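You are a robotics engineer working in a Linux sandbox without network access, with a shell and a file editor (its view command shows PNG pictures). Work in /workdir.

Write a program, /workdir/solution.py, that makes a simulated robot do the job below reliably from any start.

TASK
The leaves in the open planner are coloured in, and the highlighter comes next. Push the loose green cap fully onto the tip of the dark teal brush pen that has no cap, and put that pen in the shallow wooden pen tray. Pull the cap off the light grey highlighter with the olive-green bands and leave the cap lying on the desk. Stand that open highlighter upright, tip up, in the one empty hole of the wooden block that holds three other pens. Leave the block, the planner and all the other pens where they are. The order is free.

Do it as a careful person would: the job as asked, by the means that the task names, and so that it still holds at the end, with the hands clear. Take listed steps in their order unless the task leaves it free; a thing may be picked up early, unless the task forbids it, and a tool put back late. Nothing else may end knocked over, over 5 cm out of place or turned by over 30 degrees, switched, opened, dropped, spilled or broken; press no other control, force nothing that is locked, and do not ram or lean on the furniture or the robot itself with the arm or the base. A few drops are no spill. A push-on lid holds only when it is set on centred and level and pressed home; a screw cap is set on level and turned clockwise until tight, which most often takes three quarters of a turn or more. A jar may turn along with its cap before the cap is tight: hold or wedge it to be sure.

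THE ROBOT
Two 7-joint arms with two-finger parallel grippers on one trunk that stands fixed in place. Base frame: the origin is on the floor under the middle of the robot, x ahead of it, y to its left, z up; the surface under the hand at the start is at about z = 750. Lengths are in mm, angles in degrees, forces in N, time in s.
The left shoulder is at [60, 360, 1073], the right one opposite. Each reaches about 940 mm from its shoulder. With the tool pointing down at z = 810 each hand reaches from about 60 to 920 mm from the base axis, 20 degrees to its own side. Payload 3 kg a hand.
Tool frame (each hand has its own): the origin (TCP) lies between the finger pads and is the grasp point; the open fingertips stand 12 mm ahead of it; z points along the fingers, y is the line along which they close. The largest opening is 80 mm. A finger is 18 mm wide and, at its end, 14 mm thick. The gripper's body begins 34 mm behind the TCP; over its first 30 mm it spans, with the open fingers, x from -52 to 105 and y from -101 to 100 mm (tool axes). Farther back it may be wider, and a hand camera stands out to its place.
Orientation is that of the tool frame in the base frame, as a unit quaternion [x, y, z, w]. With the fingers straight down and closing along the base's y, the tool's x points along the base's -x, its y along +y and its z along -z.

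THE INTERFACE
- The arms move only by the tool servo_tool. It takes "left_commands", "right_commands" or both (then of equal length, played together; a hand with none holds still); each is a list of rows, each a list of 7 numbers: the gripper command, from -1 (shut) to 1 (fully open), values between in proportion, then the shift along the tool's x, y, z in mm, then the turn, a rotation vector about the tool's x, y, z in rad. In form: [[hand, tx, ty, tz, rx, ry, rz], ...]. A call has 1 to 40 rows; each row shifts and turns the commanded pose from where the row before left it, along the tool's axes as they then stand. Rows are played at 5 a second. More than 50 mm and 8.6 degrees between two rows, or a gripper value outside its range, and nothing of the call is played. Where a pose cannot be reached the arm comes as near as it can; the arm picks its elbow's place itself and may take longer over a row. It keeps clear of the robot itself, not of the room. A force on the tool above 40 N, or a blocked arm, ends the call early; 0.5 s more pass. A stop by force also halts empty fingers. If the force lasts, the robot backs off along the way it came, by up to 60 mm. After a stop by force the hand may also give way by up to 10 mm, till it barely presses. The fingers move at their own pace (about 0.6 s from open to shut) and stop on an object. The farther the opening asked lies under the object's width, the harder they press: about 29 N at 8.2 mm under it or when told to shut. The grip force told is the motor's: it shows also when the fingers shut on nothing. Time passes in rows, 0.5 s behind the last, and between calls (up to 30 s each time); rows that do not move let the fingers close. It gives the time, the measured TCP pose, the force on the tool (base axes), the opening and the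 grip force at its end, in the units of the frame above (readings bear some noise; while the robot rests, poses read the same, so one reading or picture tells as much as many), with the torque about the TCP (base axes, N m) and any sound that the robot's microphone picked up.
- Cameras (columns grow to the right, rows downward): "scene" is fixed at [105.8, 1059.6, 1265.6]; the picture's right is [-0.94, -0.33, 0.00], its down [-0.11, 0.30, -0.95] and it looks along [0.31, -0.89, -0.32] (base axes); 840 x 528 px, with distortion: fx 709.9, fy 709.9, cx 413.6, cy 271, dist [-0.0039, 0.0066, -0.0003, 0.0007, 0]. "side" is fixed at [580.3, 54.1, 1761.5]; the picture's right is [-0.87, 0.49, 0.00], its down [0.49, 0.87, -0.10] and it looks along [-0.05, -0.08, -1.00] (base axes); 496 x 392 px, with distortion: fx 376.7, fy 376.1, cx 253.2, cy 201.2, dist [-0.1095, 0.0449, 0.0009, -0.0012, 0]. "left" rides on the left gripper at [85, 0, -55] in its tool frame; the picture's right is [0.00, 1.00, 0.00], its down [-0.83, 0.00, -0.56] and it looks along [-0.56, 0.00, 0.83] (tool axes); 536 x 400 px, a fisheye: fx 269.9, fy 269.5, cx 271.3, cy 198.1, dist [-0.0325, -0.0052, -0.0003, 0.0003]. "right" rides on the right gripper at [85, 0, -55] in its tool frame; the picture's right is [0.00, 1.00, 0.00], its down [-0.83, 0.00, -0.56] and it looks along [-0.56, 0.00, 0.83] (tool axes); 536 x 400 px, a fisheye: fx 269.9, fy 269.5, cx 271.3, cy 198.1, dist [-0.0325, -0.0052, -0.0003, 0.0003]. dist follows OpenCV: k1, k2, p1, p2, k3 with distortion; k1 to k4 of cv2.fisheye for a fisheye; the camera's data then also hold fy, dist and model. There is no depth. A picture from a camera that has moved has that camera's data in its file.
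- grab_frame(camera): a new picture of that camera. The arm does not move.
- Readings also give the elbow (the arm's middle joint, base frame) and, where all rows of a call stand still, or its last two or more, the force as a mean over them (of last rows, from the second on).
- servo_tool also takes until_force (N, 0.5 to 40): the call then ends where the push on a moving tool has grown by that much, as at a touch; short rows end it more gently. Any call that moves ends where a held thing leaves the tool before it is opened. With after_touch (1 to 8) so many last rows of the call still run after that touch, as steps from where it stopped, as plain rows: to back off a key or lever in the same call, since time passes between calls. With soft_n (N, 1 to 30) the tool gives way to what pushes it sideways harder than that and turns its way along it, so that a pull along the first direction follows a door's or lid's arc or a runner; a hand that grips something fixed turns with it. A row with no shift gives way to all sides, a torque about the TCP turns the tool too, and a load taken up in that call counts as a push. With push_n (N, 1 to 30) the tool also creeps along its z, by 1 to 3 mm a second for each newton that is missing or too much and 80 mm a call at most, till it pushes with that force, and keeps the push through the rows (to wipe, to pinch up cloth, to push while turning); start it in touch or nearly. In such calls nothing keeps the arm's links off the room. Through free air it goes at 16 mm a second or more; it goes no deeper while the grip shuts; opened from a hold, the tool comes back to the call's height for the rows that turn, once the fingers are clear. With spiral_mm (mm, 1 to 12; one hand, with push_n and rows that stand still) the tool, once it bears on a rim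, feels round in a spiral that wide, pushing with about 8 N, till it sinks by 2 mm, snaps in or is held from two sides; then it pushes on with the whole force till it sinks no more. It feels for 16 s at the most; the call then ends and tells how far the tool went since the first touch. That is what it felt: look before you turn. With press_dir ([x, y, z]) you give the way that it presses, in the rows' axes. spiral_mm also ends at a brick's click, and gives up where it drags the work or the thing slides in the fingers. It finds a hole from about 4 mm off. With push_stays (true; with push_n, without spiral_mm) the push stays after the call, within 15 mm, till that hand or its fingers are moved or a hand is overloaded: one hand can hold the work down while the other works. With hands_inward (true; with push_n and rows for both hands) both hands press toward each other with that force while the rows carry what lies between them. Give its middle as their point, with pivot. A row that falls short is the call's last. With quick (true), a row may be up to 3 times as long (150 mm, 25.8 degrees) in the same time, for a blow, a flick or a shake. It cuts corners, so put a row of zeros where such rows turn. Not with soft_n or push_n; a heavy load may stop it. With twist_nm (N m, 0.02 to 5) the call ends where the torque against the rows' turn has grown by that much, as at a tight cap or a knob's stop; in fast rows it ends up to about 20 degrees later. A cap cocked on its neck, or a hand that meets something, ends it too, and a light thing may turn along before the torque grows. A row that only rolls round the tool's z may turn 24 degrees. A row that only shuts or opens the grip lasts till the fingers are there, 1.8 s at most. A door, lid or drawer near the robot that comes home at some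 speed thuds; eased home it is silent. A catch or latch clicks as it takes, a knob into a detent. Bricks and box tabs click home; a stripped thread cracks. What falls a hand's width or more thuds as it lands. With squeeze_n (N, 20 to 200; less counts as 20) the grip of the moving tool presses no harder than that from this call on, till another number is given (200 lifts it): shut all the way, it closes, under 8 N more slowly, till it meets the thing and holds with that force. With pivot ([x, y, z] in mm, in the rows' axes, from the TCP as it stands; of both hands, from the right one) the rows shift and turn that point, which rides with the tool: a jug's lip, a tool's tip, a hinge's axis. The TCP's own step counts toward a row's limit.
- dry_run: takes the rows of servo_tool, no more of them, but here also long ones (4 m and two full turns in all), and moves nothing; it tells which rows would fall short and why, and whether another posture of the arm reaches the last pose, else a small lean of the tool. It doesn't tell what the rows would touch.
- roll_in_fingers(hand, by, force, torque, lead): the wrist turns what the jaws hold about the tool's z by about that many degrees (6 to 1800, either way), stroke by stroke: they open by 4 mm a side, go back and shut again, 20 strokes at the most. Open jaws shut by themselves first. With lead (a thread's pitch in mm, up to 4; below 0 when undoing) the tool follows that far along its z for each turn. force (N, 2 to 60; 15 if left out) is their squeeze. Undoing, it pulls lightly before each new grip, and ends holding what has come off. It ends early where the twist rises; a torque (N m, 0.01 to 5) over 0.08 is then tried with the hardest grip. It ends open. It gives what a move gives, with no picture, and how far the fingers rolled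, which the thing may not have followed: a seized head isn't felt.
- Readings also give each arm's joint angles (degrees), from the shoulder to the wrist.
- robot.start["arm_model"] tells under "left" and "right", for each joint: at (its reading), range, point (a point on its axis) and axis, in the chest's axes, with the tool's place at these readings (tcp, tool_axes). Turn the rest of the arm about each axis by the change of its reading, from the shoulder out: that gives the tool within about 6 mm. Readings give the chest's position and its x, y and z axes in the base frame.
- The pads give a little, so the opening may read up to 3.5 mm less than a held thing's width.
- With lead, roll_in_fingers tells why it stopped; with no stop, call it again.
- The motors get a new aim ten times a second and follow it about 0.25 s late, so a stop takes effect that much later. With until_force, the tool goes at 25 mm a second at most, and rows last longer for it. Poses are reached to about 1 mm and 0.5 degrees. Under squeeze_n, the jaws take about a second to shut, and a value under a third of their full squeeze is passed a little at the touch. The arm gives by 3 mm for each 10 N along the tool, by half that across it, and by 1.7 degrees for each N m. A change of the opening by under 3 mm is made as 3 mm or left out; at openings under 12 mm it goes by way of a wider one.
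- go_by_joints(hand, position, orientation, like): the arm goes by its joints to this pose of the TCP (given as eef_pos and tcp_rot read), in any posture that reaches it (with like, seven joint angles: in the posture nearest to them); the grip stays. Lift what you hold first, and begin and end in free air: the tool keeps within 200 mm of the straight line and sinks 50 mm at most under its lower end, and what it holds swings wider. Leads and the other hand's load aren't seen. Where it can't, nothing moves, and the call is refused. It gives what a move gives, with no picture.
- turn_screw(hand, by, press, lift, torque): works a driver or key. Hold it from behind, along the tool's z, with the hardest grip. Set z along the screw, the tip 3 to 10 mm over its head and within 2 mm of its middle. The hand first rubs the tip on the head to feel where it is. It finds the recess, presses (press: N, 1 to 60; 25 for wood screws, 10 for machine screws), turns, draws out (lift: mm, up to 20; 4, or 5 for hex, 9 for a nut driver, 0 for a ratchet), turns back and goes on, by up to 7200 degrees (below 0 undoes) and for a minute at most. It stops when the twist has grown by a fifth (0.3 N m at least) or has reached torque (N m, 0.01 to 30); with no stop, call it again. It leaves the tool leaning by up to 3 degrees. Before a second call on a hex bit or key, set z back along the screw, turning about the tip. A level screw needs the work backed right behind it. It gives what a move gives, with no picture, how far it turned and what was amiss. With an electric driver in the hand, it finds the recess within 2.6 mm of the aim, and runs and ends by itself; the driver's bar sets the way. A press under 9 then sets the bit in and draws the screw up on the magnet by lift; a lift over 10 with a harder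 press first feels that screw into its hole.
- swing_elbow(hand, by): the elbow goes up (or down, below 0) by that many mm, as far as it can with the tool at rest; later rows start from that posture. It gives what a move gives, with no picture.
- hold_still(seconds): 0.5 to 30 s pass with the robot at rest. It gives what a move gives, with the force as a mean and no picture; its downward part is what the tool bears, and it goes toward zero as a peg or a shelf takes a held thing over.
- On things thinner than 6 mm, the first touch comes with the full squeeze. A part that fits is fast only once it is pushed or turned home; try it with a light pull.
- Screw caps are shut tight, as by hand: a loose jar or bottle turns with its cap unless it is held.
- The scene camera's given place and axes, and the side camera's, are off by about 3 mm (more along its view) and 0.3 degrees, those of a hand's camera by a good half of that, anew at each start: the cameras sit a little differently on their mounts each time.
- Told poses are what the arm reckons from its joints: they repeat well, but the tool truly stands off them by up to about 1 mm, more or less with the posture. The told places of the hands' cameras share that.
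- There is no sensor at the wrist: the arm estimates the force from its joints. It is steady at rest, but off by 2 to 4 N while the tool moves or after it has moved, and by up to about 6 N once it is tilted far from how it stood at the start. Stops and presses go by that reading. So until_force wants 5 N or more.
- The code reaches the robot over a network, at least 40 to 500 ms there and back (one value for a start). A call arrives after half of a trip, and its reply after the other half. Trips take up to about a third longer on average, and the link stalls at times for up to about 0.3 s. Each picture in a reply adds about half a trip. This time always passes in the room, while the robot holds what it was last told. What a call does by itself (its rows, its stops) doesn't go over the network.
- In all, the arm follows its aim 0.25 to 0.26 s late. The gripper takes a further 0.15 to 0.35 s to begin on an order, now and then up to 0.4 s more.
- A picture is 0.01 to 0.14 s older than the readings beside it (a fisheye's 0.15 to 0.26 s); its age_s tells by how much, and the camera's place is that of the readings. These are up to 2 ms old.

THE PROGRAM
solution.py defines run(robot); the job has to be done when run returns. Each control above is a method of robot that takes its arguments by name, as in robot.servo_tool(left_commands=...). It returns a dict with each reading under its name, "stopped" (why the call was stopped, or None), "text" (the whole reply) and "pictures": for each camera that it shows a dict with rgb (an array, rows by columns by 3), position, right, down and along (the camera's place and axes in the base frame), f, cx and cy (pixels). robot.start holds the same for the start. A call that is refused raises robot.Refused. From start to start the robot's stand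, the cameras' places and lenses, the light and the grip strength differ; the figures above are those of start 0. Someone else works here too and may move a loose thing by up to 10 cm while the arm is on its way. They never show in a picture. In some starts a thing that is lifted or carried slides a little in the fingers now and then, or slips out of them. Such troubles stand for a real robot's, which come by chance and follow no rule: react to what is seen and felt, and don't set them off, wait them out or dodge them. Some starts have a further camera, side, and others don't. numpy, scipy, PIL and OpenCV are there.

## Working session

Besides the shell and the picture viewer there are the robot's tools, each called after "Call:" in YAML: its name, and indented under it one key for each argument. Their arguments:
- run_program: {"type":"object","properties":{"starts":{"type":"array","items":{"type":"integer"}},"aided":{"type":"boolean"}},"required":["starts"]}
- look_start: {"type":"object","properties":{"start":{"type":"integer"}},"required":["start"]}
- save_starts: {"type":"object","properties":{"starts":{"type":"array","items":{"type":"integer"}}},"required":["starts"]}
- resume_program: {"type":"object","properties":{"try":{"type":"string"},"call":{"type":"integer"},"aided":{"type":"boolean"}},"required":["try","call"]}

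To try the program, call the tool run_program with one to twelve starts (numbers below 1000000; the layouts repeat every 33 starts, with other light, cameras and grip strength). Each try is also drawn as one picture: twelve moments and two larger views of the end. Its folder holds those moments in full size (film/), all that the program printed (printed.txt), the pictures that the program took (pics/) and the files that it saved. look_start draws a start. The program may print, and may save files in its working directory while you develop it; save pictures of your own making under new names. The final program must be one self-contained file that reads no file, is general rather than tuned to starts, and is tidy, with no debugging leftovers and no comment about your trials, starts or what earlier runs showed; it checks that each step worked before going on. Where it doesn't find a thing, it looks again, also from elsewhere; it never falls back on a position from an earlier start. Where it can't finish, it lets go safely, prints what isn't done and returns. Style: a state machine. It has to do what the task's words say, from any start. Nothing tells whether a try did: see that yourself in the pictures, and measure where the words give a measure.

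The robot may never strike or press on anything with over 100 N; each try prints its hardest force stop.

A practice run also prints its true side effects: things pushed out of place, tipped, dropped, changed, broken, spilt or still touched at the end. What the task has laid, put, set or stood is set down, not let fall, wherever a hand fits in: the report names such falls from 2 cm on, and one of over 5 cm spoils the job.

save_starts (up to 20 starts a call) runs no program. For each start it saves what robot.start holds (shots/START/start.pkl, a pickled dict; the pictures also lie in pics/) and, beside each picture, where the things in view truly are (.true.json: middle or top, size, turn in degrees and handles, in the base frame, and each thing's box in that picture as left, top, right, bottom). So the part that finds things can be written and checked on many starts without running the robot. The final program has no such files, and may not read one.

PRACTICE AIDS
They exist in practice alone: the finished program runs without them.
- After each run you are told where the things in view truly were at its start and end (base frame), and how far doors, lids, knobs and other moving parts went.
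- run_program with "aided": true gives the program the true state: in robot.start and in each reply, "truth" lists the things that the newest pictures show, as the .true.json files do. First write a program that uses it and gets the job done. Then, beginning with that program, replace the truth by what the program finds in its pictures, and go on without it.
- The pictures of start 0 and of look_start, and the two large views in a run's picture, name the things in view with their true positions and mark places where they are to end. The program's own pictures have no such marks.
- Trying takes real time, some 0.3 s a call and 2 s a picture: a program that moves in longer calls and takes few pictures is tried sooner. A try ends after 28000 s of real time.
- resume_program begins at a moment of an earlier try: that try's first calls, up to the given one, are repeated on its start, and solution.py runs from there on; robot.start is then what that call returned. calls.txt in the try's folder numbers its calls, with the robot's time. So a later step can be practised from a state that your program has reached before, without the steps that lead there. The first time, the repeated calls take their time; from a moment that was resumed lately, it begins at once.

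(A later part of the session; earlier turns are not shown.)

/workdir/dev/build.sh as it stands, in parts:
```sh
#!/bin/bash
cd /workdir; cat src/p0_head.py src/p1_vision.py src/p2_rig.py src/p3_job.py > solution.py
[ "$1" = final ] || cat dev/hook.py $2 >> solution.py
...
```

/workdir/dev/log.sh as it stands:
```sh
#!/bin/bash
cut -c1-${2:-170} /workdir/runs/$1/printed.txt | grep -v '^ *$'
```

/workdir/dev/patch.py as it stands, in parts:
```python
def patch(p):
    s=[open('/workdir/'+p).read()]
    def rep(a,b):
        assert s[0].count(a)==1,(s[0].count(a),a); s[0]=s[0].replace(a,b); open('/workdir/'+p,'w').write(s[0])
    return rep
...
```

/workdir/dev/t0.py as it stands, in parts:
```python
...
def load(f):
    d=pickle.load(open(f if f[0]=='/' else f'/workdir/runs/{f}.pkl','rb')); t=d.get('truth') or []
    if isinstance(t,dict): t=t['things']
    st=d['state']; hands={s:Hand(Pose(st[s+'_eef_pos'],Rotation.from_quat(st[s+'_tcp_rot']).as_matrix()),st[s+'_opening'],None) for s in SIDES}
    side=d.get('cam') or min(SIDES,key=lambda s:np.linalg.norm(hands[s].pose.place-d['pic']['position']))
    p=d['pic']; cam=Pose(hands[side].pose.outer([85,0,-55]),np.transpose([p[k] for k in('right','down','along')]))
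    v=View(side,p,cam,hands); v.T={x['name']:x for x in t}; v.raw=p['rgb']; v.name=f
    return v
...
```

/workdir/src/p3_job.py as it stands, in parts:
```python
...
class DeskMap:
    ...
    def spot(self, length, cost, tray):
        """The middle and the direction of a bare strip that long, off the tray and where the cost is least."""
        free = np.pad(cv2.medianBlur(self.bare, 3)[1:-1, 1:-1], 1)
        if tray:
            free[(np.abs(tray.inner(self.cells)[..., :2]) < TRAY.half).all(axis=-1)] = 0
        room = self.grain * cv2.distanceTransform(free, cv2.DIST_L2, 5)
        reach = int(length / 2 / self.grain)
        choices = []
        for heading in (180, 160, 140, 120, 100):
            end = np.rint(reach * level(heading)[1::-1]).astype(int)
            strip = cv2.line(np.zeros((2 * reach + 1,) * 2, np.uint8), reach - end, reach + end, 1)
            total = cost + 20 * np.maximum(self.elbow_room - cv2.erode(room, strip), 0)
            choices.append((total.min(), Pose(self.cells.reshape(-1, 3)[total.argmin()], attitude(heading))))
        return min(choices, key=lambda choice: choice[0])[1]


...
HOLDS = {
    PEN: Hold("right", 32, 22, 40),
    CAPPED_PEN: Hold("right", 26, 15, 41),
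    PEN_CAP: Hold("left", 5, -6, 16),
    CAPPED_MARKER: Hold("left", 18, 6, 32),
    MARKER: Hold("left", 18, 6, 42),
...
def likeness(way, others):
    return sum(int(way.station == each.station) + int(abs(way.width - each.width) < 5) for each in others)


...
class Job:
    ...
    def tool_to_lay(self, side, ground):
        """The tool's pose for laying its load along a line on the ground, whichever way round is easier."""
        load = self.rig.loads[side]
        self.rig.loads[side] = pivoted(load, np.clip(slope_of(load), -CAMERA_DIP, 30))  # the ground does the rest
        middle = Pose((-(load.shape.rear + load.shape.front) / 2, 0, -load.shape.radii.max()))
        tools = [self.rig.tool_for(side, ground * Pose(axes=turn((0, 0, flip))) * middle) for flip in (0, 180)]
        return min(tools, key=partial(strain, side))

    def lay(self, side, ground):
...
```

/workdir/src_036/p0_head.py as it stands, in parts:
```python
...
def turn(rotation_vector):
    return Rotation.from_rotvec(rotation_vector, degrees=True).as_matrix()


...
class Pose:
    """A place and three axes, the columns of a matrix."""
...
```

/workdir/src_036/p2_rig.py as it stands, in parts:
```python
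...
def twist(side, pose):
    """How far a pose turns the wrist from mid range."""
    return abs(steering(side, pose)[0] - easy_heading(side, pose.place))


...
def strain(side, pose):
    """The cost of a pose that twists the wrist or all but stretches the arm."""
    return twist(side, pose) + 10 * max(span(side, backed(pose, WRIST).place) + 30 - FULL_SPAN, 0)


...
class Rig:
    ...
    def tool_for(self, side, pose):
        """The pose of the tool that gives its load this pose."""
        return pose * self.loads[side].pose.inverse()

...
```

View /workdir/view/a.png

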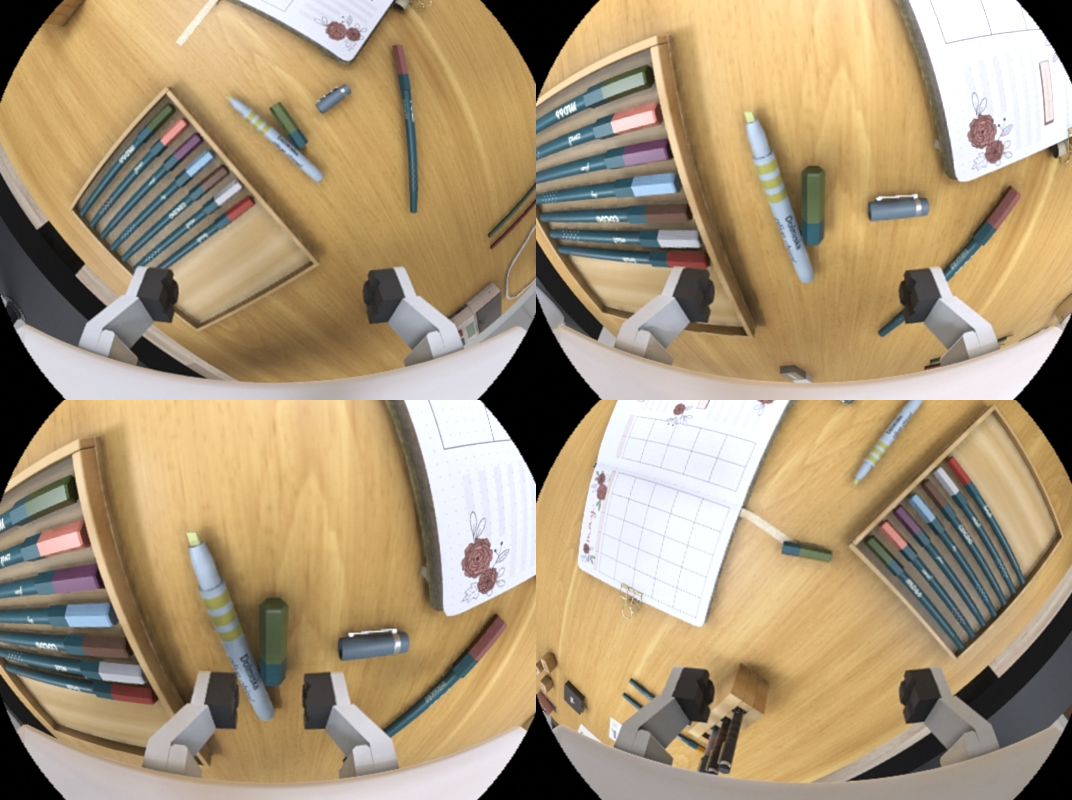

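```bash
cd /workdir && dev/log.sh 040_start5 230 | grep -B9 -A4 "STOP" | grep -v "^    see  v.* 0\.[0-9][0-9]/0.0" | cut -c1-260 | head -60; echo ------; dev/log.sh 040_start8 230 | grep -B7 -A3 "STOP" | cut -c1-260 | head -70
```

```text
    see  v58r green cap         0.96/1.0 [ 618.8 -166.4  753.1] az-60 el1 o1.0 err[-0.2 -0.4 -2.9]
536.1 c192 FETCH brush pen right
    scan v59r brush pen         0.88/1.0 [ 604.3 -277.8  751.6] az-80 el1 o1.0 err[-0.7  0.2 -3.4]
    scan v59r brush pen         0.72/1.0 [ 603.6 -273.9  759.4] az100 el5 o0.9 err[-1.4  4.1  4.4]
    see  v59r brush pen         0.87/1.0 [ 604.5 -279.   748.6] az-80 el-3 o1.0 err[-0.5 -1.  -6.4]
    GRASP [32.0, 0.0, 0.0, 0.0, 0.0, 10.1, 0.0, 0.0]
    see  v60r brush pen         0.94/1.0 [ 603.5 -275.4  749.7] az-80 el-1 o0.9 err[-1.5  2.6 -5.3]
    see  v61r brush pen         0.94/1.0 [ 603.1 -275.2  749.2] az-80 el-1 o0.9 err[-1.9  2.8 -5.8]
    557.5 c201 touch right True at [ 609.4 -308.6  762.3] off [ 0.2 -0.2 11.1]
       557.5 c202 STOP stopped in row 1 (right hand): the force on the tool passed its limit at 40 N (the readings are from after the stop); the commanded pose is now the measured one [[0.2, -0.8, 1.0]]
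    561.0 c203 jaws right 0 9.4 25.1
    see  v62r brush pen*        0.97/0.5 [-31.6   0.5   9.5] az1 el-2 o1.0 err[-0.6  1.3 -1.4]
    fuse brush pen [-31.7   0.1   8.6] az0 el-1  err[-0.2  1.5 -0.5]
563.1 c205 FETCH green cap left
------
    603.8 c221 jaws right 0 12.3 41.9
       heard: pop
    see  v69l highlighter*      0.53/0.6 [-22.5   0.1  10.4] az-1 el1 o0.6 err[-0.3 -3.1 -2.6]
    see  v69l open highlighter* 0.81/0.4 [-15.6   0.6   6.2] az-0 el-1 o0.8 err[-0.8  1.1  4.3]
    spot 0.0 [ 640. -250.  750.] az180 el0
DROPPED highlighter's cap from [ 643. -272.  811.] troubles before 1
    621.8 c228 jaws right 25 25.2 0.0
       621.8 c229 STOP stopped in row 3 (right hand): the arm was blocked (hand on something outside); the commanded pose is now the measured one [[2.1, 0.5, 0.7]]
Trouble while trying to lay the highlighter's cap on the desk: stopped in row 3 (right hand): the arm was blocked (hand on something outside); the commanded pose is now the measured one
623.1 c229 RECOVER
625.9 c230 FETCH highlighter's cap right
--
    655.5 c240 touch right True at [ 635.7 -307.9  763.4] off [-1.5  0.1  9.5]
    658.2 c241 jaws right 0 11.4 17.4
    see  v73r highlighter's cap* 0.98/0.5 [ 2.  -1.2  4.6] az-0 el-0 o1.0 err[ 4.2 -0.3  3.6]
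    fuse highlighter's cap [ 0.9 -0.3  6.4] az-0 el1  err[ 3.  -1.1  1.7]
    spot 0.0 [ 640. -250.  750.] az180 el0
DROPPED highlighter's cap from [ 657. -265.  811.] troubles before 1
    675.9 c246 jaws right 24 24.3 0.0
       675.9 c247 STOP stopped in row 3 (right hand): the arm was blocked; the commanded pose is now the measured one [[2.0, -0.6, 0.4]]
Trouble while trying to lay the highlighter's cap on the desk: stopped in row 3 (right hand): the arm was blocked; the commanded pose is now the measured one
677.1 c247 RECOVER
679.9 c248 FETCH highlighter's cap right
```

```bash
cd /workdir && rm -rf src_040 && cp -r src src_040 && python3 - <<'E'
exec(open('dev/patch.py').read()); rep=patch('src/p3_job.py')
rep("for heading in (180, 160, 140, 120, 100):","for heading in (180, 160, 140, 125, 110):")
rep("""    return sum(int(way.station == each.station) + int(abs(way.width - each.width) < 5) for each in others)
""","""    return sum(int(way == each) + int(way.station == each.station) + int(abs(way.width - each.width) < 5)
               for each in others)
""")
rep('''        """The tool's pose for laying its load along a line on the ground, whichever way round is easier."""
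''','''        """The tool's pose for laying its load along a line, whichever way round is easier to lay and to take again."""
''')
rep("""        tools = [self.rig.tool_for(side, ground * Pose(axes=turn((0, 0, flip))) * middle) for flip in (0, 180)]
        return min(tools, key=partial(strain, side))
""","""        lines = [ground * Pose(axes=turn((0, 0, flip))) for flip in (0, 180)]
        tools = {line: self.rig.tool_for(side, line * middle) for line in lines}
        return tools[min(lines, key=lambda line: max(strain(side, tools[line]), twist(HOLDS[load.shape].side, line)))]
""")
E
awk 'length>120' src/*.py; grep -n "tray \* lane\|def free_lane" src/p3_job.py; dev/build.sh final
```

```text
42:def free_lane(view, tray):
625:        rig.travel({"right": self.tool_to_lay("right", tray * lane).shifted(80 * UP)})
1531 solution.py
```

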